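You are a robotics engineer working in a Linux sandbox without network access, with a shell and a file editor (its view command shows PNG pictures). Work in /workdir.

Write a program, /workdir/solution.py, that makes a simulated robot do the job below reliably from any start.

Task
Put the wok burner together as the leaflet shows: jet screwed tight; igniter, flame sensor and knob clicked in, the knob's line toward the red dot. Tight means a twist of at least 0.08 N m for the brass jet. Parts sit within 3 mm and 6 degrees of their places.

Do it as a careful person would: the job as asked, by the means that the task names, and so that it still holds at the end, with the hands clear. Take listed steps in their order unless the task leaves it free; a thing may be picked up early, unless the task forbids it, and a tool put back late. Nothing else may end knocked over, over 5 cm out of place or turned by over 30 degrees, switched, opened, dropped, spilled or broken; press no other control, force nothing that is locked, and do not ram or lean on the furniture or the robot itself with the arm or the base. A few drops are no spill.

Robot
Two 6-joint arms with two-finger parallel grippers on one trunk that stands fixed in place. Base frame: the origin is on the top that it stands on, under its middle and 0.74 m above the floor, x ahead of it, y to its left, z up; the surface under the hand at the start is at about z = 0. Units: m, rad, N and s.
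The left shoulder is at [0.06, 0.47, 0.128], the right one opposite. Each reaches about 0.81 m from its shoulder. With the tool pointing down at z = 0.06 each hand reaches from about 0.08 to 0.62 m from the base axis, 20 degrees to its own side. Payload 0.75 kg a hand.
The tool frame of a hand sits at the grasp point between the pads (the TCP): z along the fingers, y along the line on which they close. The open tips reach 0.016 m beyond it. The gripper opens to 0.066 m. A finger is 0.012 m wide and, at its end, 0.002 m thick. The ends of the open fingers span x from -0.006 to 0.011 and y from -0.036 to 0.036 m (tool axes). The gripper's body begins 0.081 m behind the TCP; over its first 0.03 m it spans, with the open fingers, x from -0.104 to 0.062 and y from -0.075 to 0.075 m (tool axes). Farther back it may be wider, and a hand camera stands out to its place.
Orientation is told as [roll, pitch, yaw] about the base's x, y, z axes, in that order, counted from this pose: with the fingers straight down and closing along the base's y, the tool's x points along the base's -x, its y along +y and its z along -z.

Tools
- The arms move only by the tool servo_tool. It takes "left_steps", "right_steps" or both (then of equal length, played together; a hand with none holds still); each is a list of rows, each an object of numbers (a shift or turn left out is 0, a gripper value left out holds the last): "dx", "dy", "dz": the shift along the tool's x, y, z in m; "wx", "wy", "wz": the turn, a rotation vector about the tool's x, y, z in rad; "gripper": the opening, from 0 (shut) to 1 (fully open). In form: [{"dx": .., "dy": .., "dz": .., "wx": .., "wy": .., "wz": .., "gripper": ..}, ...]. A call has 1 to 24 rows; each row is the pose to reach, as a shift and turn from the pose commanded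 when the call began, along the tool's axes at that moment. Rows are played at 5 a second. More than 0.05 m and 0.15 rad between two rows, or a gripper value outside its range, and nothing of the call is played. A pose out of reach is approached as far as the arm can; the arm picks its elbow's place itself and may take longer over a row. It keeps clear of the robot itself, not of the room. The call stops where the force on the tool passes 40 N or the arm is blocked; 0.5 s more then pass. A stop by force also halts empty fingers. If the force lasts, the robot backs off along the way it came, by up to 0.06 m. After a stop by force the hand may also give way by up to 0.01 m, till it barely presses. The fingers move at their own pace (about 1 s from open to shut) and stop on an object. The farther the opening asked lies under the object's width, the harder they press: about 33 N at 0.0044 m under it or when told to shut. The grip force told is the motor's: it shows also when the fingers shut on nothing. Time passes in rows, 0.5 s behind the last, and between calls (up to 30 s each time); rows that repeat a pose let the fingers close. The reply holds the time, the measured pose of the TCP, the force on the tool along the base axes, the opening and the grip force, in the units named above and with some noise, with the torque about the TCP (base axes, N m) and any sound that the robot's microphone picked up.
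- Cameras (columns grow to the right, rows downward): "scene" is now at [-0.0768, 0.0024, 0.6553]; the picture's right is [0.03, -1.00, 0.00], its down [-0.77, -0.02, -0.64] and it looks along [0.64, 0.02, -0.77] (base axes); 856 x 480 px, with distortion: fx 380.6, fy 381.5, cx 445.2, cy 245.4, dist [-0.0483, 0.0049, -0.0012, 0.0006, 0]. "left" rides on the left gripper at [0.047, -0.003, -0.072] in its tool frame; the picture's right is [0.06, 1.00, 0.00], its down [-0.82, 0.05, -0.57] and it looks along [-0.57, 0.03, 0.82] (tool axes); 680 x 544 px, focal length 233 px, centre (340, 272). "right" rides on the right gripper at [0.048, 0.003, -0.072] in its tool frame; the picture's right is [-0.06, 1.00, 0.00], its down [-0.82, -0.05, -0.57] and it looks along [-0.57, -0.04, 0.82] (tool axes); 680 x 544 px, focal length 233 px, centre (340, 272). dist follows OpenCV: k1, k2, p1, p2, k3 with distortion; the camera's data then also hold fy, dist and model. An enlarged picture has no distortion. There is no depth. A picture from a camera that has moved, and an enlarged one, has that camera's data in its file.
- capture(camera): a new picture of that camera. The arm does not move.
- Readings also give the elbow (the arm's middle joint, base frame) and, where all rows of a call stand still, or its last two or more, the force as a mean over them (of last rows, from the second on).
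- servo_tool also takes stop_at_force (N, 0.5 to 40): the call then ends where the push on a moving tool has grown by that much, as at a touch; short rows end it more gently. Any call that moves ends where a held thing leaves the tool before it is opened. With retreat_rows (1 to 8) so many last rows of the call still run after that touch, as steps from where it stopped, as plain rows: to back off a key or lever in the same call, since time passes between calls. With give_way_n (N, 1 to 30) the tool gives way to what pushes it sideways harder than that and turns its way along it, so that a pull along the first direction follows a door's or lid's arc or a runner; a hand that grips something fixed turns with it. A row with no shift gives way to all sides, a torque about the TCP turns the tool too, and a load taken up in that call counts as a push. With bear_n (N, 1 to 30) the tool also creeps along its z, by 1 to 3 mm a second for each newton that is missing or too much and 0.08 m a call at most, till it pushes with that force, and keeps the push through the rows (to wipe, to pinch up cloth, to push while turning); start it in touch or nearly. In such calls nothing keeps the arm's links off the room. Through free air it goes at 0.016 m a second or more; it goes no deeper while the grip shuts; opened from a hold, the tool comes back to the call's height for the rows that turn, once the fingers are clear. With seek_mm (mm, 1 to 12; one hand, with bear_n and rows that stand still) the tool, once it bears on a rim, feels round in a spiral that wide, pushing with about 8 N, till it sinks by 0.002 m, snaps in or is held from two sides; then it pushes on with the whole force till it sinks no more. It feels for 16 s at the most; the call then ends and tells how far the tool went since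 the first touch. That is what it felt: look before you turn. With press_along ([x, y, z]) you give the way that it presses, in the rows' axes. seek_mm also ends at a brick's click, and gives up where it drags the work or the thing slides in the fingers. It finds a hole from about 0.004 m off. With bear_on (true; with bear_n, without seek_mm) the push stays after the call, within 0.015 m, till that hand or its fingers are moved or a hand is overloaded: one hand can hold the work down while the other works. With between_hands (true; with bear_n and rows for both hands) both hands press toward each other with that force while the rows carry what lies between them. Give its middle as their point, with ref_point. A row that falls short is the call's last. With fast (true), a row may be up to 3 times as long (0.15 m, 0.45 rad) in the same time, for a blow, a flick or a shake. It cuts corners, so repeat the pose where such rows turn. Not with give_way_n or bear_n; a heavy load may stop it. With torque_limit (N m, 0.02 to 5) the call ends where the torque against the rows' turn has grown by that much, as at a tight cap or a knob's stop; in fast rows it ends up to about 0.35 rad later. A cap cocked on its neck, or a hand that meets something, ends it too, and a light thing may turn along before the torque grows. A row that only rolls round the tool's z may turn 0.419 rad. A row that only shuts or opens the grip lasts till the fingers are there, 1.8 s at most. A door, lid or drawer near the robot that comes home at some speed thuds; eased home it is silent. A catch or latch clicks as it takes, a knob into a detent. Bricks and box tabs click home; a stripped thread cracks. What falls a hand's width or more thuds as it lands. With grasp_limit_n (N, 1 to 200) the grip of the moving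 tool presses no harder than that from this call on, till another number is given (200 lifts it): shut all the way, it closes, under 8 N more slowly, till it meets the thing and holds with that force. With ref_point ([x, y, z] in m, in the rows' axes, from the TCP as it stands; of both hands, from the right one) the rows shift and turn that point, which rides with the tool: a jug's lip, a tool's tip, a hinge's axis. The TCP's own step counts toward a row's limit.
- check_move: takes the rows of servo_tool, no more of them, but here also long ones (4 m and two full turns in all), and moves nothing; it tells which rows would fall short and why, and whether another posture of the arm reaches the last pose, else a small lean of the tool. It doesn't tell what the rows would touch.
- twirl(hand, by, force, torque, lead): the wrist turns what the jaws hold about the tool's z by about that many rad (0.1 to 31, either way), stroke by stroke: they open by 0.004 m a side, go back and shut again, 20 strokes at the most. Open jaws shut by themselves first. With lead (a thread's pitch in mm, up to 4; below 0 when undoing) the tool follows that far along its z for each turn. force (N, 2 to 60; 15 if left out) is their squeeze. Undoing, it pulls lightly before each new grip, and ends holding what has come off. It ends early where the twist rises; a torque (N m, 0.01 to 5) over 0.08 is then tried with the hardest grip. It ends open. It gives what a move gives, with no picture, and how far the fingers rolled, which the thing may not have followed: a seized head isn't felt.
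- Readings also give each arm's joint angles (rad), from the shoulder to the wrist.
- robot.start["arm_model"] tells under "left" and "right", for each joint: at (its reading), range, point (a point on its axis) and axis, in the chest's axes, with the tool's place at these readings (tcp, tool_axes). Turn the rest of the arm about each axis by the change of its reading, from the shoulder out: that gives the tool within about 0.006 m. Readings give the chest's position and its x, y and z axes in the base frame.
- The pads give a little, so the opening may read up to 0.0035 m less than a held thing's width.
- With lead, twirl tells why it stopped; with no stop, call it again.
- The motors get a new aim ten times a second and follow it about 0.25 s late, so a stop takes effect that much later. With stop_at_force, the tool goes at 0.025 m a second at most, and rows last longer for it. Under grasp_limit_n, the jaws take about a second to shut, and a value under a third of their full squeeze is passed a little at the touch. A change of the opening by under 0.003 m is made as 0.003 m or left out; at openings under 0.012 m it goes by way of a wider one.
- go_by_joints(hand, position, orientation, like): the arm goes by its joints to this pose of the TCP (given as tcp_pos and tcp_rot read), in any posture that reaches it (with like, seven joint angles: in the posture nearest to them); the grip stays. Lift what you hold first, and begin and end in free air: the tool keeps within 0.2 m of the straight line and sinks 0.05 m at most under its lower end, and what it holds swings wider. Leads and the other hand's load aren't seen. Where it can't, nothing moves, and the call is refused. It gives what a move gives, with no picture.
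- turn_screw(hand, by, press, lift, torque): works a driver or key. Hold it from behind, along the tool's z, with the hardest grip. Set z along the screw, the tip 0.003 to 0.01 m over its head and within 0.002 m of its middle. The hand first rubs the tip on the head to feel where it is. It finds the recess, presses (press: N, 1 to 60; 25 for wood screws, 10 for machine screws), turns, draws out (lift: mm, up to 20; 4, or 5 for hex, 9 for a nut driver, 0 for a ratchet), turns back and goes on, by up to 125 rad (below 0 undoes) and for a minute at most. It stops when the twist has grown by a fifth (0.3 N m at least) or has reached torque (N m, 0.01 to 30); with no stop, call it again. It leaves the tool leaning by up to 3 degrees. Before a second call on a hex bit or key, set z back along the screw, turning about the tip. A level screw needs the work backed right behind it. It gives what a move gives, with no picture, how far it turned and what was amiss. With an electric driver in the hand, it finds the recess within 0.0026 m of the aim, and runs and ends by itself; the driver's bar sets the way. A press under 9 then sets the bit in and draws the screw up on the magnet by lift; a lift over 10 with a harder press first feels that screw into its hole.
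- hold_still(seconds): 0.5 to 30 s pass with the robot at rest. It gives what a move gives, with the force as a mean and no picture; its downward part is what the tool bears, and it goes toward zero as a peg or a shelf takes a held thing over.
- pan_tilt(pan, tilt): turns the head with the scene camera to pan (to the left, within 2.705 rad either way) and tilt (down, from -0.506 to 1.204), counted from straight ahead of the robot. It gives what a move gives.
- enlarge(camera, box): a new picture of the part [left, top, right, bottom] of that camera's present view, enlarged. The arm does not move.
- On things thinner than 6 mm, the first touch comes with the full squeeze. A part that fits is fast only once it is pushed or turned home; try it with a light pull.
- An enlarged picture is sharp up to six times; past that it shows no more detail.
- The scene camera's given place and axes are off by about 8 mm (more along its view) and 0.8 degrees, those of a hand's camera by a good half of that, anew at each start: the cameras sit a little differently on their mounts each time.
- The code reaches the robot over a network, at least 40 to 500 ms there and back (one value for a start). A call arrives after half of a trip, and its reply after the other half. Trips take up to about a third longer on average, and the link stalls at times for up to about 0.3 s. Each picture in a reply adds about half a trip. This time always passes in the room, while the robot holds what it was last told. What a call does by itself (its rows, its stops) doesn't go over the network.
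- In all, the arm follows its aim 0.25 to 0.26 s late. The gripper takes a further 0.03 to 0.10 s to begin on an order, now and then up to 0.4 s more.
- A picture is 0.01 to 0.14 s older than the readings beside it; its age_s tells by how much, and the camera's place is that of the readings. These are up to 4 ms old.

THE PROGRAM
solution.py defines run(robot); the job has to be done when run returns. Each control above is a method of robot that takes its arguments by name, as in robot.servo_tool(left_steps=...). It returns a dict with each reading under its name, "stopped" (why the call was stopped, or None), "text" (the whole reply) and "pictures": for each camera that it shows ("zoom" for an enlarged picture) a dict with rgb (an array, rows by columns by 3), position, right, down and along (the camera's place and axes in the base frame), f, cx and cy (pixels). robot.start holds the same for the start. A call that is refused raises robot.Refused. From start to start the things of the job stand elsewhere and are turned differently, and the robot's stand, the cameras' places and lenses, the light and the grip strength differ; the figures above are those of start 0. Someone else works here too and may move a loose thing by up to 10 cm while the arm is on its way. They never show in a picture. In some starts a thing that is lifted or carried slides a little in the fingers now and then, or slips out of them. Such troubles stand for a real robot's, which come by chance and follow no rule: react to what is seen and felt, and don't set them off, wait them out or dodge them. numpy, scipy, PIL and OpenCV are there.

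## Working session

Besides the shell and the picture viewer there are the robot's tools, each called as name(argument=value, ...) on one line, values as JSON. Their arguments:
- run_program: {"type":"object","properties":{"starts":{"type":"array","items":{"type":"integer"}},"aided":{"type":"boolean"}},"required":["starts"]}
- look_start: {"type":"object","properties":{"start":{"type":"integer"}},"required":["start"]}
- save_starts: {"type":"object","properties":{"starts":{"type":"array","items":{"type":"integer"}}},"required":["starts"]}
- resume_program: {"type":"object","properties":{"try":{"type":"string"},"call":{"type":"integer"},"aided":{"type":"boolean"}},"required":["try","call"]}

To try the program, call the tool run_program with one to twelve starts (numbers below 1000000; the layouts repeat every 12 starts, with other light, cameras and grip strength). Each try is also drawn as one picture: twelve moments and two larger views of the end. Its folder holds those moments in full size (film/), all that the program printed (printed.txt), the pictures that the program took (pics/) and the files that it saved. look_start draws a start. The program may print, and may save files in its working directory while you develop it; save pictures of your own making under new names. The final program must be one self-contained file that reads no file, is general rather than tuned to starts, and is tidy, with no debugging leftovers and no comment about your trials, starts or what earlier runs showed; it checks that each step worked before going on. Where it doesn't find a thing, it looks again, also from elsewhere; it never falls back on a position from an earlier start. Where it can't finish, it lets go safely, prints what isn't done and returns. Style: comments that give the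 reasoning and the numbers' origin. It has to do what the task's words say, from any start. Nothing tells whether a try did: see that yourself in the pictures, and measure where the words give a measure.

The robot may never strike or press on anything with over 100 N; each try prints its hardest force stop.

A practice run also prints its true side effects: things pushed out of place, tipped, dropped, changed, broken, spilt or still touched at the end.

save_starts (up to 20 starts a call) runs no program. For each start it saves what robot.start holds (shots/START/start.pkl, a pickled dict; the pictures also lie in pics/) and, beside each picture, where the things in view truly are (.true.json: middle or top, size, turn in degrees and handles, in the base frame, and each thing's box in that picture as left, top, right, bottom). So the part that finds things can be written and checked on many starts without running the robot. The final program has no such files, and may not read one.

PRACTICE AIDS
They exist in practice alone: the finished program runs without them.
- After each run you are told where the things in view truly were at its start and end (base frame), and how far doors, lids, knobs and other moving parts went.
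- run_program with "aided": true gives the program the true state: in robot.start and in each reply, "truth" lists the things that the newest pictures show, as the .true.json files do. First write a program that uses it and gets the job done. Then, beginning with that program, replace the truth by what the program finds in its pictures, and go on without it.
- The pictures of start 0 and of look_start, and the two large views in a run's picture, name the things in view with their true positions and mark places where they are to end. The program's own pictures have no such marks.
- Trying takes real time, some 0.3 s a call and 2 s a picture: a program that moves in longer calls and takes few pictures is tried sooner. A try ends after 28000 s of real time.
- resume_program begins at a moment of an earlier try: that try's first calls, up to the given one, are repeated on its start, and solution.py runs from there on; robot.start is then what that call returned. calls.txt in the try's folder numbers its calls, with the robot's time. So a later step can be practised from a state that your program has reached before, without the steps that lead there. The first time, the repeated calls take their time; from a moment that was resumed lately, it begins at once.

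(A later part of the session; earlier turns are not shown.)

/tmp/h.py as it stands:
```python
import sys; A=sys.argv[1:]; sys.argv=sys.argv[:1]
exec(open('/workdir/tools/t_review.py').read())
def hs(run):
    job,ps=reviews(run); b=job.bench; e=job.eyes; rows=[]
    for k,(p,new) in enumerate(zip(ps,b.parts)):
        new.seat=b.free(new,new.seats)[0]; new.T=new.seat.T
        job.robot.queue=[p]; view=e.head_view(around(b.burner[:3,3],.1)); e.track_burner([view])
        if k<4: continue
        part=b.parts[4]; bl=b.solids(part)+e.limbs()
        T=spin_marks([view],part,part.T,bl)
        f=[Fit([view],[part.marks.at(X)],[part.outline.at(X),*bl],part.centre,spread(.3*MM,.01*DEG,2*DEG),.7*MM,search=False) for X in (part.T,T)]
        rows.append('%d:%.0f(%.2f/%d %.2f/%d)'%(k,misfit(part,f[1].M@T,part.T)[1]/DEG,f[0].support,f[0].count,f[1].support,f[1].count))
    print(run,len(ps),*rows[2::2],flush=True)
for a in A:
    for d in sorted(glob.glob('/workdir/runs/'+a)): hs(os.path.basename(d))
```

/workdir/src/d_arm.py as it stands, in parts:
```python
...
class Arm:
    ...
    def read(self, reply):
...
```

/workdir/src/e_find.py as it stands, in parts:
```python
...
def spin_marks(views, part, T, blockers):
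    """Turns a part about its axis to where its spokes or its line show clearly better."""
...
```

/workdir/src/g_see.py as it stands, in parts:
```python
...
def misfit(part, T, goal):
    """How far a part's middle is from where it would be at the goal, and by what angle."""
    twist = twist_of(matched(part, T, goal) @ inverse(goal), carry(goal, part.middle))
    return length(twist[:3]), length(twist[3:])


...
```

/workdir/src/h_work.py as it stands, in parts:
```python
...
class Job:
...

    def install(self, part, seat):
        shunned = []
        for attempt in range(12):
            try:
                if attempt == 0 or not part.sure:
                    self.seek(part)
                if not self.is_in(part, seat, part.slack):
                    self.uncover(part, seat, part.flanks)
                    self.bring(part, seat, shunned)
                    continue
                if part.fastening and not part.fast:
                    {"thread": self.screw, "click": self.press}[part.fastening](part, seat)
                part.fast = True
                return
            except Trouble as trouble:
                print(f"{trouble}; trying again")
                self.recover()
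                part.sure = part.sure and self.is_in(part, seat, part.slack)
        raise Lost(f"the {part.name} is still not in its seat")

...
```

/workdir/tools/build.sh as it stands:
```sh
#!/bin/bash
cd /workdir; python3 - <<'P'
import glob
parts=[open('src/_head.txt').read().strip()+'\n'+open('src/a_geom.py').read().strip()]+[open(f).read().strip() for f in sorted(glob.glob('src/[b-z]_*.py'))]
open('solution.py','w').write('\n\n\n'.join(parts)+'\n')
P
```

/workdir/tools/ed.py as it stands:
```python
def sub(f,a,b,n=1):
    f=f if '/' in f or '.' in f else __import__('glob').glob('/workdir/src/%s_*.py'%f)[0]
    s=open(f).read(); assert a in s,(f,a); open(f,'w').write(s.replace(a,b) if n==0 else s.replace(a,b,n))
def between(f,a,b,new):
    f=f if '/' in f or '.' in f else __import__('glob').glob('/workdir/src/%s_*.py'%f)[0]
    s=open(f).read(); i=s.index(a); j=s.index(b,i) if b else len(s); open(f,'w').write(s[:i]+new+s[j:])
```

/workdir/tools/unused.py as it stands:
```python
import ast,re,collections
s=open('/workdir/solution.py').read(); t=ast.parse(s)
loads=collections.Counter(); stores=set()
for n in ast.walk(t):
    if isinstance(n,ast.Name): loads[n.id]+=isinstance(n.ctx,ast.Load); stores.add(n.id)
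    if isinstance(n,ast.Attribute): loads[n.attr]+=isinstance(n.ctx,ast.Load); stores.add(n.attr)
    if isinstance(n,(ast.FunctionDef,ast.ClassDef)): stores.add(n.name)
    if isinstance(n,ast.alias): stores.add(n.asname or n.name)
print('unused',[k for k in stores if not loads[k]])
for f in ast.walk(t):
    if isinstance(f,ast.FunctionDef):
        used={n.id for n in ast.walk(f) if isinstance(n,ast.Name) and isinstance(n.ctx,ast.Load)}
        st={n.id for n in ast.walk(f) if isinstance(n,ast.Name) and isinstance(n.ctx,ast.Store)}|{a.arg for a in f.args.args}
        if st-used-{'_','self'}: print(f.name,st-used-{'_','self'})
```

```bash
cd /workdir && grep -v "seen_at\|find_hand" runs/056_start220/out.txt | head -40 | cut -c1-420; echo; grep -v "seen_at\|find_hand" runs/055_start220/out.txt | sed -n '14,70p' | cut -c1-260
```

```text
  11   980 find_burner [0.38 0.02 0.05] 0.79/1806 0.79/1804 (0.5s) 
  13   984 travel left miss [ 0.4  1.9  0.5  0.2 -0.   0. ]  (0.1s) 
  16   986 find_fingers [ 2.91 -2.5   1.27 -0.34  0.08 -0.1 ] 0.87/368 0.88/400 (0.1s) 
  17   989 travel left miss [ 1.4 -0.3 -1.9  0.1  0.1  0.3]  (0.1s) 
  21   995 travel left miss [-0.1  0.1 -1.1 -0.3  0.1  0.3]  (0.1s) 
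  25  1000 travel left miss [-1.4 -0.4 -0.1  0.   0.1  0.2]  (0.1s) 
  29  1006 travel left miss [-1.  -0.6  0.4 -0.1  0.2  0.1]  (0.1s) 
  34  1014 travel right miss [ 1.3 -0.1 -0.8 -0.2  0.2 -0. ]  (0.2s) 
  37  1015 find_fingers [ 2.46  1.9  -2.55  0.07 -0.55  0.38] 0.86/404 0.87/392 (0.1s) 
  38  1019 travel right miss [ 0.8  0.2  0.4  0.  -0.1 -0.2]  (0.1s) 
  42  1024 travel right miss [ 0.  -0.2  0.6  0.   0.   0.2]  (0.1s) 
  46  1029 travel right miss [-0.1 -0.7  0.5 -0.  -0.1 -0. ]  (0.1s) 
  50  1035 travel right miss [-1.6 -0.2  0.2 -0.1  0.   0.2]  (0.1s) 
  55  1040 track_burner [-0.2  0.1  0.   0.   0.  -0. ] 0.50/3034 (0.3s) 
  55  1040 review ['UNSEATED burner head', 'UNSEATED cover ring'] 0.00/0 0.00/0 0.52/125 0.52/125 0.58/149 0.56/136 0.37/14 0.47/14 0.48/253 0.53/128 0.51/280 0.50/19 0.64/39 0.20/646 0.80/572 0.00/0 0.00/0 0.70/304 0.71/304 0.74/126 0.81/124 0.77/121 0.80/117 0.75/124 0.79/120 0.70/126 0.73/123 0.97/38 0.97/38 0.73/280 0.73/111 0.76/268
  61  1040 track_burner [-0.2  0.1  0.   0.   0.  -0. ] 0.67/2883 (0.4s) 
  61  1040 survey burner head? ERR [-4.2 -2.4  3.9] tilt 7/0; cover ring? ERR [ 0.1  0.5 -1.5] tilt 6/7 0.78/572 0.42/225 (0.1s) 
  62  1046 travel left miss [ 1.8  1.  -0.8 -0.1  0.1  0.3]  (0.1s) 
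  63  1046 inspect burner head none 0.24/75 0.24/166 0.24/82 0.23/214 0.37/115 0.35/256 (4.9s)  !!the burner head is not where it was seen
  63  1046 RECOVER <run_path>.Trouble: the burner head is not where it was seen
  64  1052 jaws F[-1.1, 0.1, -1.5] gap 65.5   (0.0s) 
  66  1054 move left miss [ 0.5 -0.2  0.8 -0.  -0.   0.1] F[0.1, -1.5, -6.5] gap 65.5   (0.0s) 
  73  1057 track_burner [-0.2  0.1  0.   0.   0.  -0. ] 0.64/3205 (0.4s) 
  77  1057 survey burner head? NONE; cover ring? ERR [ 0.1  0.5 -1.5] tilt 6/7 0.06/528 0.07/1103 0.07/527 0.06/1101 0.08/525 0.08/1093 (29.5s) 
  83  1057 track_burner [-0.2  0.1  0.   0.   0.  -0. ] 0.64/3205 (0.4s) 
  87  1057 survey burner head? NONE; cover ring? ERR [ 0.1  0.5 -1.5] tilt 6/7 0.06/528 0.07/1103 0.06/530 0.07/1105 0.08/522 0.07/1070 (32.4s) 
  93  1057 track_burner [-0.2  0.1  0.   0.   0.  -0. ] 0.63/3205 (0.4s) 
  97  1057 survey burner head? NONE; cover ring? ERR [ 0.1  0.5 -1.5] tilt 6/7 0.06/529 0.06/1103 0.07/527 0.07/1103 0.06/529 0.06/1103 (32.0s) 
  98  1158 travel right miss [ 0.1 -0.3 -0.2 -0.1  0.1 -0.2]  (0.1s) 
  99  1158 survey burner head? NONE; cover ring? ERR [ 0.1  0.5 -1.5] tilt 6/7  (0.6s) 
 101  1166 travel left miss [ 0.   0.3 -2.7  0.1 -0.   0.1]  (0.2s) 
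 102  1166 survey burner head? NONE; cover ring? ERR [ 0.1  0.5 -1.5] tilt 6/7  (0.5s) 
 104  1173 travel right miss [ 0.8 -0.3 -0.9 -0.1 -0.  -0.1]  (0.2s) 
 105  1173 survey burner head? NONE; cover ring? ERR [ 0.1  0.5 -1.5] tilt 6/7  (0.7s) 
 107  1180 travel left miss [-0.4  1.  -0.5  0.  -0.   0.1]  (0.2s) 
 108  1180 survey burner head? NONE; cover ring? ERR [ 0.1  0.5 -1.5] tilt 6/7  (0.6s) 
 110  1187 travel right miss [ 1.6 -0.6 -0.4 -0.3 -0.  -0.1]  (0.2s) 
 111  1187 survey burner head? NONE; cover ring? ERR [ 0.1  0.5 -1.5] tilt 6/7  (0.7s) 
 113  1193 travel left miss [-0.1  2.  -0.2 -0.2  0.2 -0.1]  (0.2s) 
 114  1193 survey burner head? NONE; cover ring? ERR [ 0.1  0.5 -1.5] tilt 6/7  (0.8s) 

  55  1040 track_burner [-0.1  0.1  0.   0.   0.   0. ] 0.50/3034 (0.3s) 
  55  1040 review ['UNSEATED cover ring'] 0.00/0 0.00/0 0.49/125 0.49/126 0.56/145 0.56/135 0.40/15 0.50/14 0.47/251 0.53/127 0.52/278 0.53/63 0.66/119 0.21/661 0.79/576 0.46/16 0.81/40 0.71/304 0.71/305 0.73/126 0.81/124 0.77/121 0.80/117 0.76/124 0.80/120 0.
  61  1040 track_burner [-0.2  0.1  0.   0.   0.  -0. ] 0.62/3287 (0.5s) 
  61  1040 survey cover ring? ERR [ 0.   0.5 -1.5] tilt 6/7 0.78/573 (0.1s) 
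  62  1046 travel right miss [ 3.   0.5 -1.5 -0.1 -0.2 -0.3]  (0.1s) 
  63  1046 inspect right cover ring at [-13.9  -8.6  47.5] tilt 6.5 yaw -0.1 ERR [ 0.6 -3.   2.4] tilt 7/7 0.79/466 0.78/465 0.36/604 (0.3s) 
  66  1046 track_burner [-1.3  0.2  0.   0.   0.  -0. ] 0.45/1740 (0.2s) 
  67  1046 side_views 1 0.56/2186 (0.2s) 
  67  1046 measure right cover ring at [-14.9  -5.2  44.8] tilt 6.7 yaw -0.1 ERR [-1.   0.5 -0.3] tilt 7/7 0.45/1740 0.56/2870 0.56/2186 0.69/1575 (1.1s) 
  67  1046 leg cover ring right lean 1 -> [ 0.  0. 39.] lean 8 room [12.  7.]  (1.9s) 
  68  1054 travel right miss [-0.  -0.1  2.   0.3 -0.2 -0.1]  (0.2s) 
  69  1054 inspect right cover ring at [-14.7  -4.8  45.5] tilt 6.6 yaw -160.7 ERR [-0.8  0.8  0.4] tilt 7/7 0.69/513 0.70/513 0.35/542 (0.3s) 
  71  1056 move right miss [ 0.1  0.6  0.2 -0.1  0.1  0. ] F[15.8, 19.0, 4.3] gap 32.0   (0.0s) 
  72  1056 inspect right cover ring at [-14.8  -5.5  47.8] tilt 6.6 yaw -160.7 ERR [-1.   0.1  2.7] tilt 7/7 0.72/464 0.71/464 0.33/491 (0.3s) 
  74  1058 move right miss [-0.4  0.4  0.6  0.1  0.   0.1] F[13.7, 17.5, 3.4] gap 32.0   (0.0s) 
  75  1060 jaws F[-5.9, -6.6, 0.4] gap 19.7   (0.0s) 
  75  1060 take cover ring 0.69/513 0.70/513 0.35/542 0.72/464 0.71/464 0.33/491 (2.7s) 
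  78  1060 track_burner [-1.1  0.1  0.   0.   0.  -0. ] 0.46/1664 (0.2s) 
  79  1060 side_views 1 0.56/2174 (0.2s) 
  79  1060 measure right cover ring at [-14.8  -5.6  44.9] tilt 6.5 yaw -160.6 ERR [-0.8  0.  -0.2] tilt 6/6 inhand [-1.1  0.6  1.4  0.2 -0.6  0.2] 0.46/1664 0.51/1523 0.56/2174 0.60/1390 (0.9s) 
  83  1065 approach right miss [-0.1  0.4 -0.1 -0.1 -0.2 -0.1] F[14.6, 20.3, 0.4] gap 19.7   (0.0s) 
  86  1065 track_burner [-0.8  0.3  0.   0.   0.  -0. ] 0.47/1646 (0.2s) 
  87  1065 side_views 1 0.56/2136 (0.2s) 
  87  1065 measure right cover ring at [ 0.6 -0.1 47.8] tilt 0.6 yaw -160.9 ERR [-0.3 -0.3 -0.3] tilt 1/1 inhand [-0.9  0.3  1.2  0.4 -0.9  0.2] 0.47/1646 0.50/1613 0.56/2136 0.58/1393 (0.9s) 
  88  1068 feel right miss [ 0.2  0.3  2.6  0.1 -0.1  0.2] F[10.6, 14.4, 8.1] gap 19.7   (0.0s) 
  89  1069 jaws F[-3.3, -4.0, -3.0] gap 26.7   (0.0s) 
  91  1071 move right miss [-0.   0.9  2.5  0.3 -0.3  0.2] F[-1.1, -2.2, -6.9] gap 26.7   (0.0s) 
  94  1071 track_burner [-0.5  0.2  0.   0.   0.   0. ] 0.49/1767 (0.2s) 
  95  1071 side_views 1 0.56/2126 (0.2s) 
  95  1071 measure right cover ring at [ 0.1  0.1 38.6] tilt 0.1 yaw -160.7 ERR [-0.4 -0.2 -0.5] tilt 0/0 0.49/1767 0.49/2351 0.56/2126 0.57/1715 (1.0s) 
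  95  1071 put  0.56/2136 0.58/1393 0.49/1767 0.49/2351 0.56/2126 0.57/1715 (3.0s) 
  95  1071 install ======== cover ring DONE wall 1271 0.56/2136 0.58/1393 0.49/1767 0.49/2351 0.56/2126 0.57/1715 (8.0s) 
  97  1076 track_burner [-0.4  0.3  0.   0.   0.   0. ] 0.61/3032 (0.2s) 
  97  1076 review [] 0.00/0 0.00/0 0.48/125 0.48/127 0.60/157 0.57/137 0.28/16 0.32/14 0.53/262 0.63/116 0.63/254 0.84/63 0.83/63 0.80/656 0.80/656 0.48/15 0.52/13 0.66/304 0.66/304 0.72/126 0.80/122 0.76/121 0.79/118 0.76/124 0.80/120 0.73/126 0.75/122 0.97/3
```

```bash
cd /workdir && cat > /tmp/e.py <<'E'
exec(open('/workdir/tools/ed.py').read())
between('g','                turned = part.marks','    def refute','''                if there.count > 80 and there.support < max(FAINT, other.support - 0.2):
                    print(f"the {part.name} has left its seat")
                    part.T, part.seat, part.sure, part.fast = other.T, None, False, False
                elif part.marks:
                    T = spin_marks([view], part, part.T, blockers)
                    if misfit(part, T, part.T)[1] > 6 * DEG:
                        print(f"the {part.name} has turned in its seat")
                        part.T, part.seat = T, None

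''')
E
python3 /tmp/e.py; python3 /tmp/h.py '052_*' '048_*' '047_*' | cut -c1-170; grep -c . runs/048_start206/printed.txt
```

```text
052_start1209 15 6:0(0.71/77 0.71/77) 8:0(0.76/66 0.76/66) 10:0(0.72/66 0.72/66) 12:0(0.70/63 0.70/63) 14:0(0.70/66 0.70/66)
052_start1216 15 6:1(0.69/80 0.69/80) 8:1(0.72/69 0.72/69) 10:1(0.73/70 0.73/70) 12:1(0.66/69 0.66/69) 14:1(0.66/69 0.66/69)
052_start206 15 6:0(0.65/88 0.65/88) 8:0(0.68/73 0.68/73) 10:0(0.67/69 0.67/69) 12:0(0.70/69 0.70/69) 14:0(0.73/71 0.73/71)
052_start215 15 6:1(0.67/80 0.67/80) 8:1(0.65/70 0.65/70) 10:1(0.68/70 0.68/70) 12:1(0.65/67 0.65/67) 14:1(0.65/67 0.65/67)
052_start2423 15 6:0(0.61/86 0.61/86) 8:0(0.65/73 0.65/73) 10:0(0.66/72 0.66/72) 12:0(0.67/72 0.67/72) 14:0(0.68/72 0.68/72)
052_start2447 15 6:0(0.62/84 0.62/84) 8:0(0.65/75 0.65/75) 10:0(0.66/75 0.66/75) 12:0(0.62/74 0.62/74) 14:0(0.62/75 0.62/75)
052_start2495 15 6:1(0.69/76 0.69/76) 8:1(0.66/65 0.66/65) 10:1(0.68/67 0.68/67) 12:1(0.65/67 0.65/67) 14:1(0.67/66 0.67/66)
052_start2531 15 6:1(0.65/80 0.65/80) 8:1(0.67/64 0.67/64) 10:1(0.71/64 0.71/64) 12:1(0.68/61 0.68/61) 14:1(0.68/62 0.68/62)
048_start1200 9 6:0(0.62/77 0.62/77) 8:1(0.67/66 0.67/66)
048_start1201 9 6:0(0.71/79 0.71/79) 8:0(0.71/68 0.71/68)
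048_start1202 9 6:0(0.69/80 0.69/80) 8:0(0.63/70 0.63/70)
048_start1203 10 6:0(0.59/86 0.59/86) 8:0(0.67/73 0.67/73)
048_start1205 9 6:1(0.70/81 0.70/81) 8:1(0.68/67 0.68/67)
048_start1207 9 6:2(0.60/89 0.60/89) 8:2(0.59/79 0.59/79)
048_start1209 9 6:0(0.63/84 0.63/84) 8:0(0.70/75 0.70/75)
048_start1216 9 6:1(0.65/85 0.65/85) 8:1(0.65/77 0.65/77)
048_start2423 11 6:0(0.61/91 0.61/91) 8:0(0.65/72 0.65/72) 10:0(0.65/72 0.65/72)
048_start2447 4
047_start215 0
047_start2411 0
047_start2423 0
047_start2447 0
047_start2471 0
047_start2483 0
047_start2495 0
047_start2507 0
047_start2519 0grep: runs/048_start206/printed.txt: No such file or directory
```

resume_program(try="053_start220", call=1062, aided=true)

```text
start 220: the program ran to its end; ended at 1269 s after 280 calls; force stops 0; side effects: none; picture: runs/057_start220/film.png
truly, at the start (base frame, m): grey mixing tube middle [0.252, 0.313, 0.016], turned 97.0 degrees; grey burner head middle [0.473, 0.225, 0.015], turned -97.0 degrees; large brass flame ring middle [0.59, 0.39, 0.008], turned 46.0 degrees; black cover ring middle [0.355, 0.432, 0.009], turned -103.0 degrees; small brass crown middle [0.3, -0.42, 0.007], turned 40.0 degrees; black centre disc middle [0.309, -0.259, 0.01], turned -97.0 degrees; black pan support arm middle [0.449, -0.18, 0.042], turned -7.0 degrees; black pan support arm middle [0.442, -0.24, 0.042], turned -7.0 degrees; black pan support arm middle [0.435, -0.3, 0.042], turned -7.0 degrees; black pan support arm middle [0.427, -0.359, 0.042], turned -7.0 degrees; green bezel middle [0.303, -0.349, 0.014], turned -97.0 degrees; brass jet middle [0.264, -0.214, 0.012], turned -154.0 degrees; white igniter middle [0.208, -0.139, 0.009], turned -3.0 degrees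; copper flame sensor middle [0.186, -0.249, 0.009], turned 55.0 degrees; black control knob middle [0.139, -0.349, 0.002], turned 35.0 degrees; steel burner base middle [0.377, 0.02, 0.035], turned -97.0 degrees
truly, at the end (base frame, m): grey mixing tube middle [0.389, 0.018, 0.061], turned 164.0 degrees; grey burner head middle [0.389, 0.018, 0.079], turned -94.0 degrees; large brass flame ring middle [0.389, 0.019, 0.087], turned 28.0 degrees; black cover ring middle [0.389, 0.019, 0.093], turned -171.0 degrees; small brass crown middle [0.389, 0.018, 0.089], turned 94.0 degrees; black centre disc middle [0.389, 0.018, 0.098], turned 42.0 degrees; black pan support arm middle [0.324, -0.033, 0.087], turned -142.0 degrees; black pan support arm middle [0.441, -0.047, 0.087], turned -52.0 degrees; black pan support arm middle [0.455, 0.07, 0.087], turned 38.0 degrees; black pan support arm middle [0.338, 0.084, 0.087], turned 128.0 degrees; green bezel middle [0.275, 0.033, 0.051], turned -85.0 degrees; white igniter middle [0.398, 0.087, 0.071], turned -110.0 degrees; copper flame sensor middle [0.381, -0.05, 0.071], turned -90.0 degrees; black control knob middle [0.275, 0.032, 0.065], turned -97.0 degrees
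[('grey burner head', [0.389, 0.019, 0.079], -52.0, 0), ('large brass flame ring', [0.388, 0.019, 0.087], 70.0, 0), ('black cover ring', [0.374, 0.015, 0.099], -128.0, 7)]
the cover ring has left its seat
the burner head has turned in its seat
```

```bash
cd /workdir && grep -v "seen_at\|find_hand\|track_b\|side_v" runs/057_start220/out.txt | grep "leg\|burner head\|feel\|install" | cut -c1-200 | sed -n '4,40p'; cat > /tmp/e.py <<'E'
exec(open('/workdir/tools/ed.py').read())
sub('g','                elif part.marks:\n','                elif part.marks and not part.fastening:\n')
sub('h','''    def install(self, part, seat):
        shunned = []
''','''    def install(self, part, seat):
        """Works on the part till it is seen in its seat and, if it has a fastening, is fast."""
        shunned = []
''')
E
python3 /tmp/e.py; tools/build.sh; awk 'length>100' solution.py; python3 tools/unused.py; python3 -c "import ast;ast.parse(open('solution.py').read())"; wc -l solution.py; cp -r src bak/src_058; cp solution.py bak/solution_058.py
```

```text
 101  1078 review ['UNSEATED burner head'] 0.00/0 0.00/0 0.50/126 0.50/127 0.59/157 0.55/137 0.32/14 0.40/15 0.56/262 0.65/122 0.65/246 0.84/64 0.85/63 0.80/651 0.80/652 0.47/15 0.81/71 0.69/304 0.69/
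 113  1078 leg centre disc left lean 8 -> [-110.  200.  -45.] lean 8 room [12. 12.]  (2.0s) 
 122  1097 feel left miss [ 0.6 -0.5  1.2 -0.4 -0.3 -0.2] F[-1.1, 1.7, -9.2] gap 44.9   (0.0s) 
 129  1106 feel left miss [ 0.5 -0.2  1.3 -0.1 -0.  -0.1] F[0.4, -0.9, 7.2] gap 44.9   (0.0s) 
 136  1109 install ======== centre disc DONE wall 171 0.90/16 0.63/277 0.75/154 0.76/204 0.63/2121 0.68/643 (4.7s) 
 143  1113 leg crown left lean 8 -> [-20. 215. -45.] lean 8 room [12. 12.]  (2.2s) 
 152  1128 feel left miss [-0.8  0.7 -3.5  0.2  0.2  0. ] F[-4.8, 7.5, -9.1] gap 41.0   (0.0s) 
 159  1135 feel left miss [ 0.6 -0.1 -0.6  0.   0.1  0.1] F[2.7, -3.3, 7.4] gap 41.0   (0.0s) 
 165  1138 install ======== crown DONE wall 213 0.87/368 0.86/368 0.00/0 0.82/404 0.77/19 0.82/366 (4.4s) 
 165  1138 leg burner head left lean 8 -> [ 0.  0. 19.] lean 8 room [12. 12.]  (5.6s) 
 167  1148 inspect left burner head at [-1.   0.8 19.2] tilt 0.0 yaw -75.6 ERR [-1.2  0.6 -0.1] tilt 0/0 0.64/214 0.67/476 0.63/213 0.66/474 0.35/235 0.35/530 (0.4s) 
 167  1148 leg burner head left lean 15 -> [ 0.  0. 19.] lean 15 room [ 7. 12.]  (4.5s) 
 169  1156 inspect left burner head at [ 0.2  1.  19.2] tilt 0.1 yaw 164.4 ERR [ 0.   0.7 -0.1] tilt 0/0 0.66/233 0.65/520 0.64/232 0.64/518 0.35/253 0.35/543 (0.5s) 
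 172  1158 inspect left burner head at [ 0.   0.7 19. ] tilt 0.1 yaw 164.5 ERR [-0.2  0.4 -0.3] tilt 0/0 0.61/210 0.63/464 0.58/210 0.61/464 0.38/188 0.36/428 (0.5s) 
 175  1162 take burner head 0.61/210 0.63/464 0.58/210 0.61/464 0.38/188 0.36/428 (12.0s) 
 179  1162 measure left burner head at [-0.4  0.5 19. ] tilt 0.1 yaw 164.6 ERR [-1.   0.4 -0.3] tilt 0/0 inhand [-0.4 -0.1 -0.4 -0.2 -0.5 -0.1] 0.55/1451 0.60/1970 0.62/1951 0.59/453 0.62/960 (1.1s) 
 181  1173 feel left miss [-0.2 -0.6 -0.1 -1.1 -0.8  0.4] F[-16.9, 20.1, -1.0] gap 29.1   (0.1s) 
 188  1176 measure left burner head at [-0.6  0.3 19.1] tilt 0.2 yaw 122.2 ERR [-0.1 -0.1 -0.2] tilt 0/0 0.62/1891 0.55/3138 0.65/2076 0.62/613 0.64/1331 (1.2s) 
 188  1176 install ======== burner head DONE wall 306 0.62/960 0.62/1891 0.55/3138 0.65/2076 0.62/613 0.64/1331 (24.5s) 
 196  1182 leg crown left lean 7 -> [-0.  0. 32.] lean 8 room [12. 12.]  (2.5s) 
 205  1198 feel left miss [ 0.1 -1.1 -0.2 -0.1  0.4 -0.1] F[-1.1, -0.2, -9.1] gap 40.6   (0.0s) 
 227  1218 feel left miss [-0.1  0.1  2.6 -0.1  0.1 -0. ] F[8.7, -11.9, 16.2] gap 40.6   (0.0s) 
 234  1221 install ======== crown DONE wall 371 0.66/2146 0.80/857 0.63/1947 0.62/3049 0.65/2305 0.77/889 (7.4s) 
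 242  1226 leg centre disc left lean 7 -> [ 0.  0. 45.] lean 8 room [12. 12.]  (2.3s) 
 251  1241 feel left miss [-0.2  0.4 -0.7  0.  -0.  -0.2] F[-1.3, 0.9, -8.6] gap 44.9   (0.0s) 
 270  1260 feel left miss [ 0.1 -0.3  1.8 -0.  -0.3 -0.1] F[6.1, -11.3, 15.5] gap 44.9   (0.0s) 
 277  1264 install ======== centre disc DONE wall 433 0.63/2346 0.60/541 0.63/1564 0.62/2982 0.64/2290 0.66/704 (7.6s) 
unused ['_', 'run']
2681 solution.py
```

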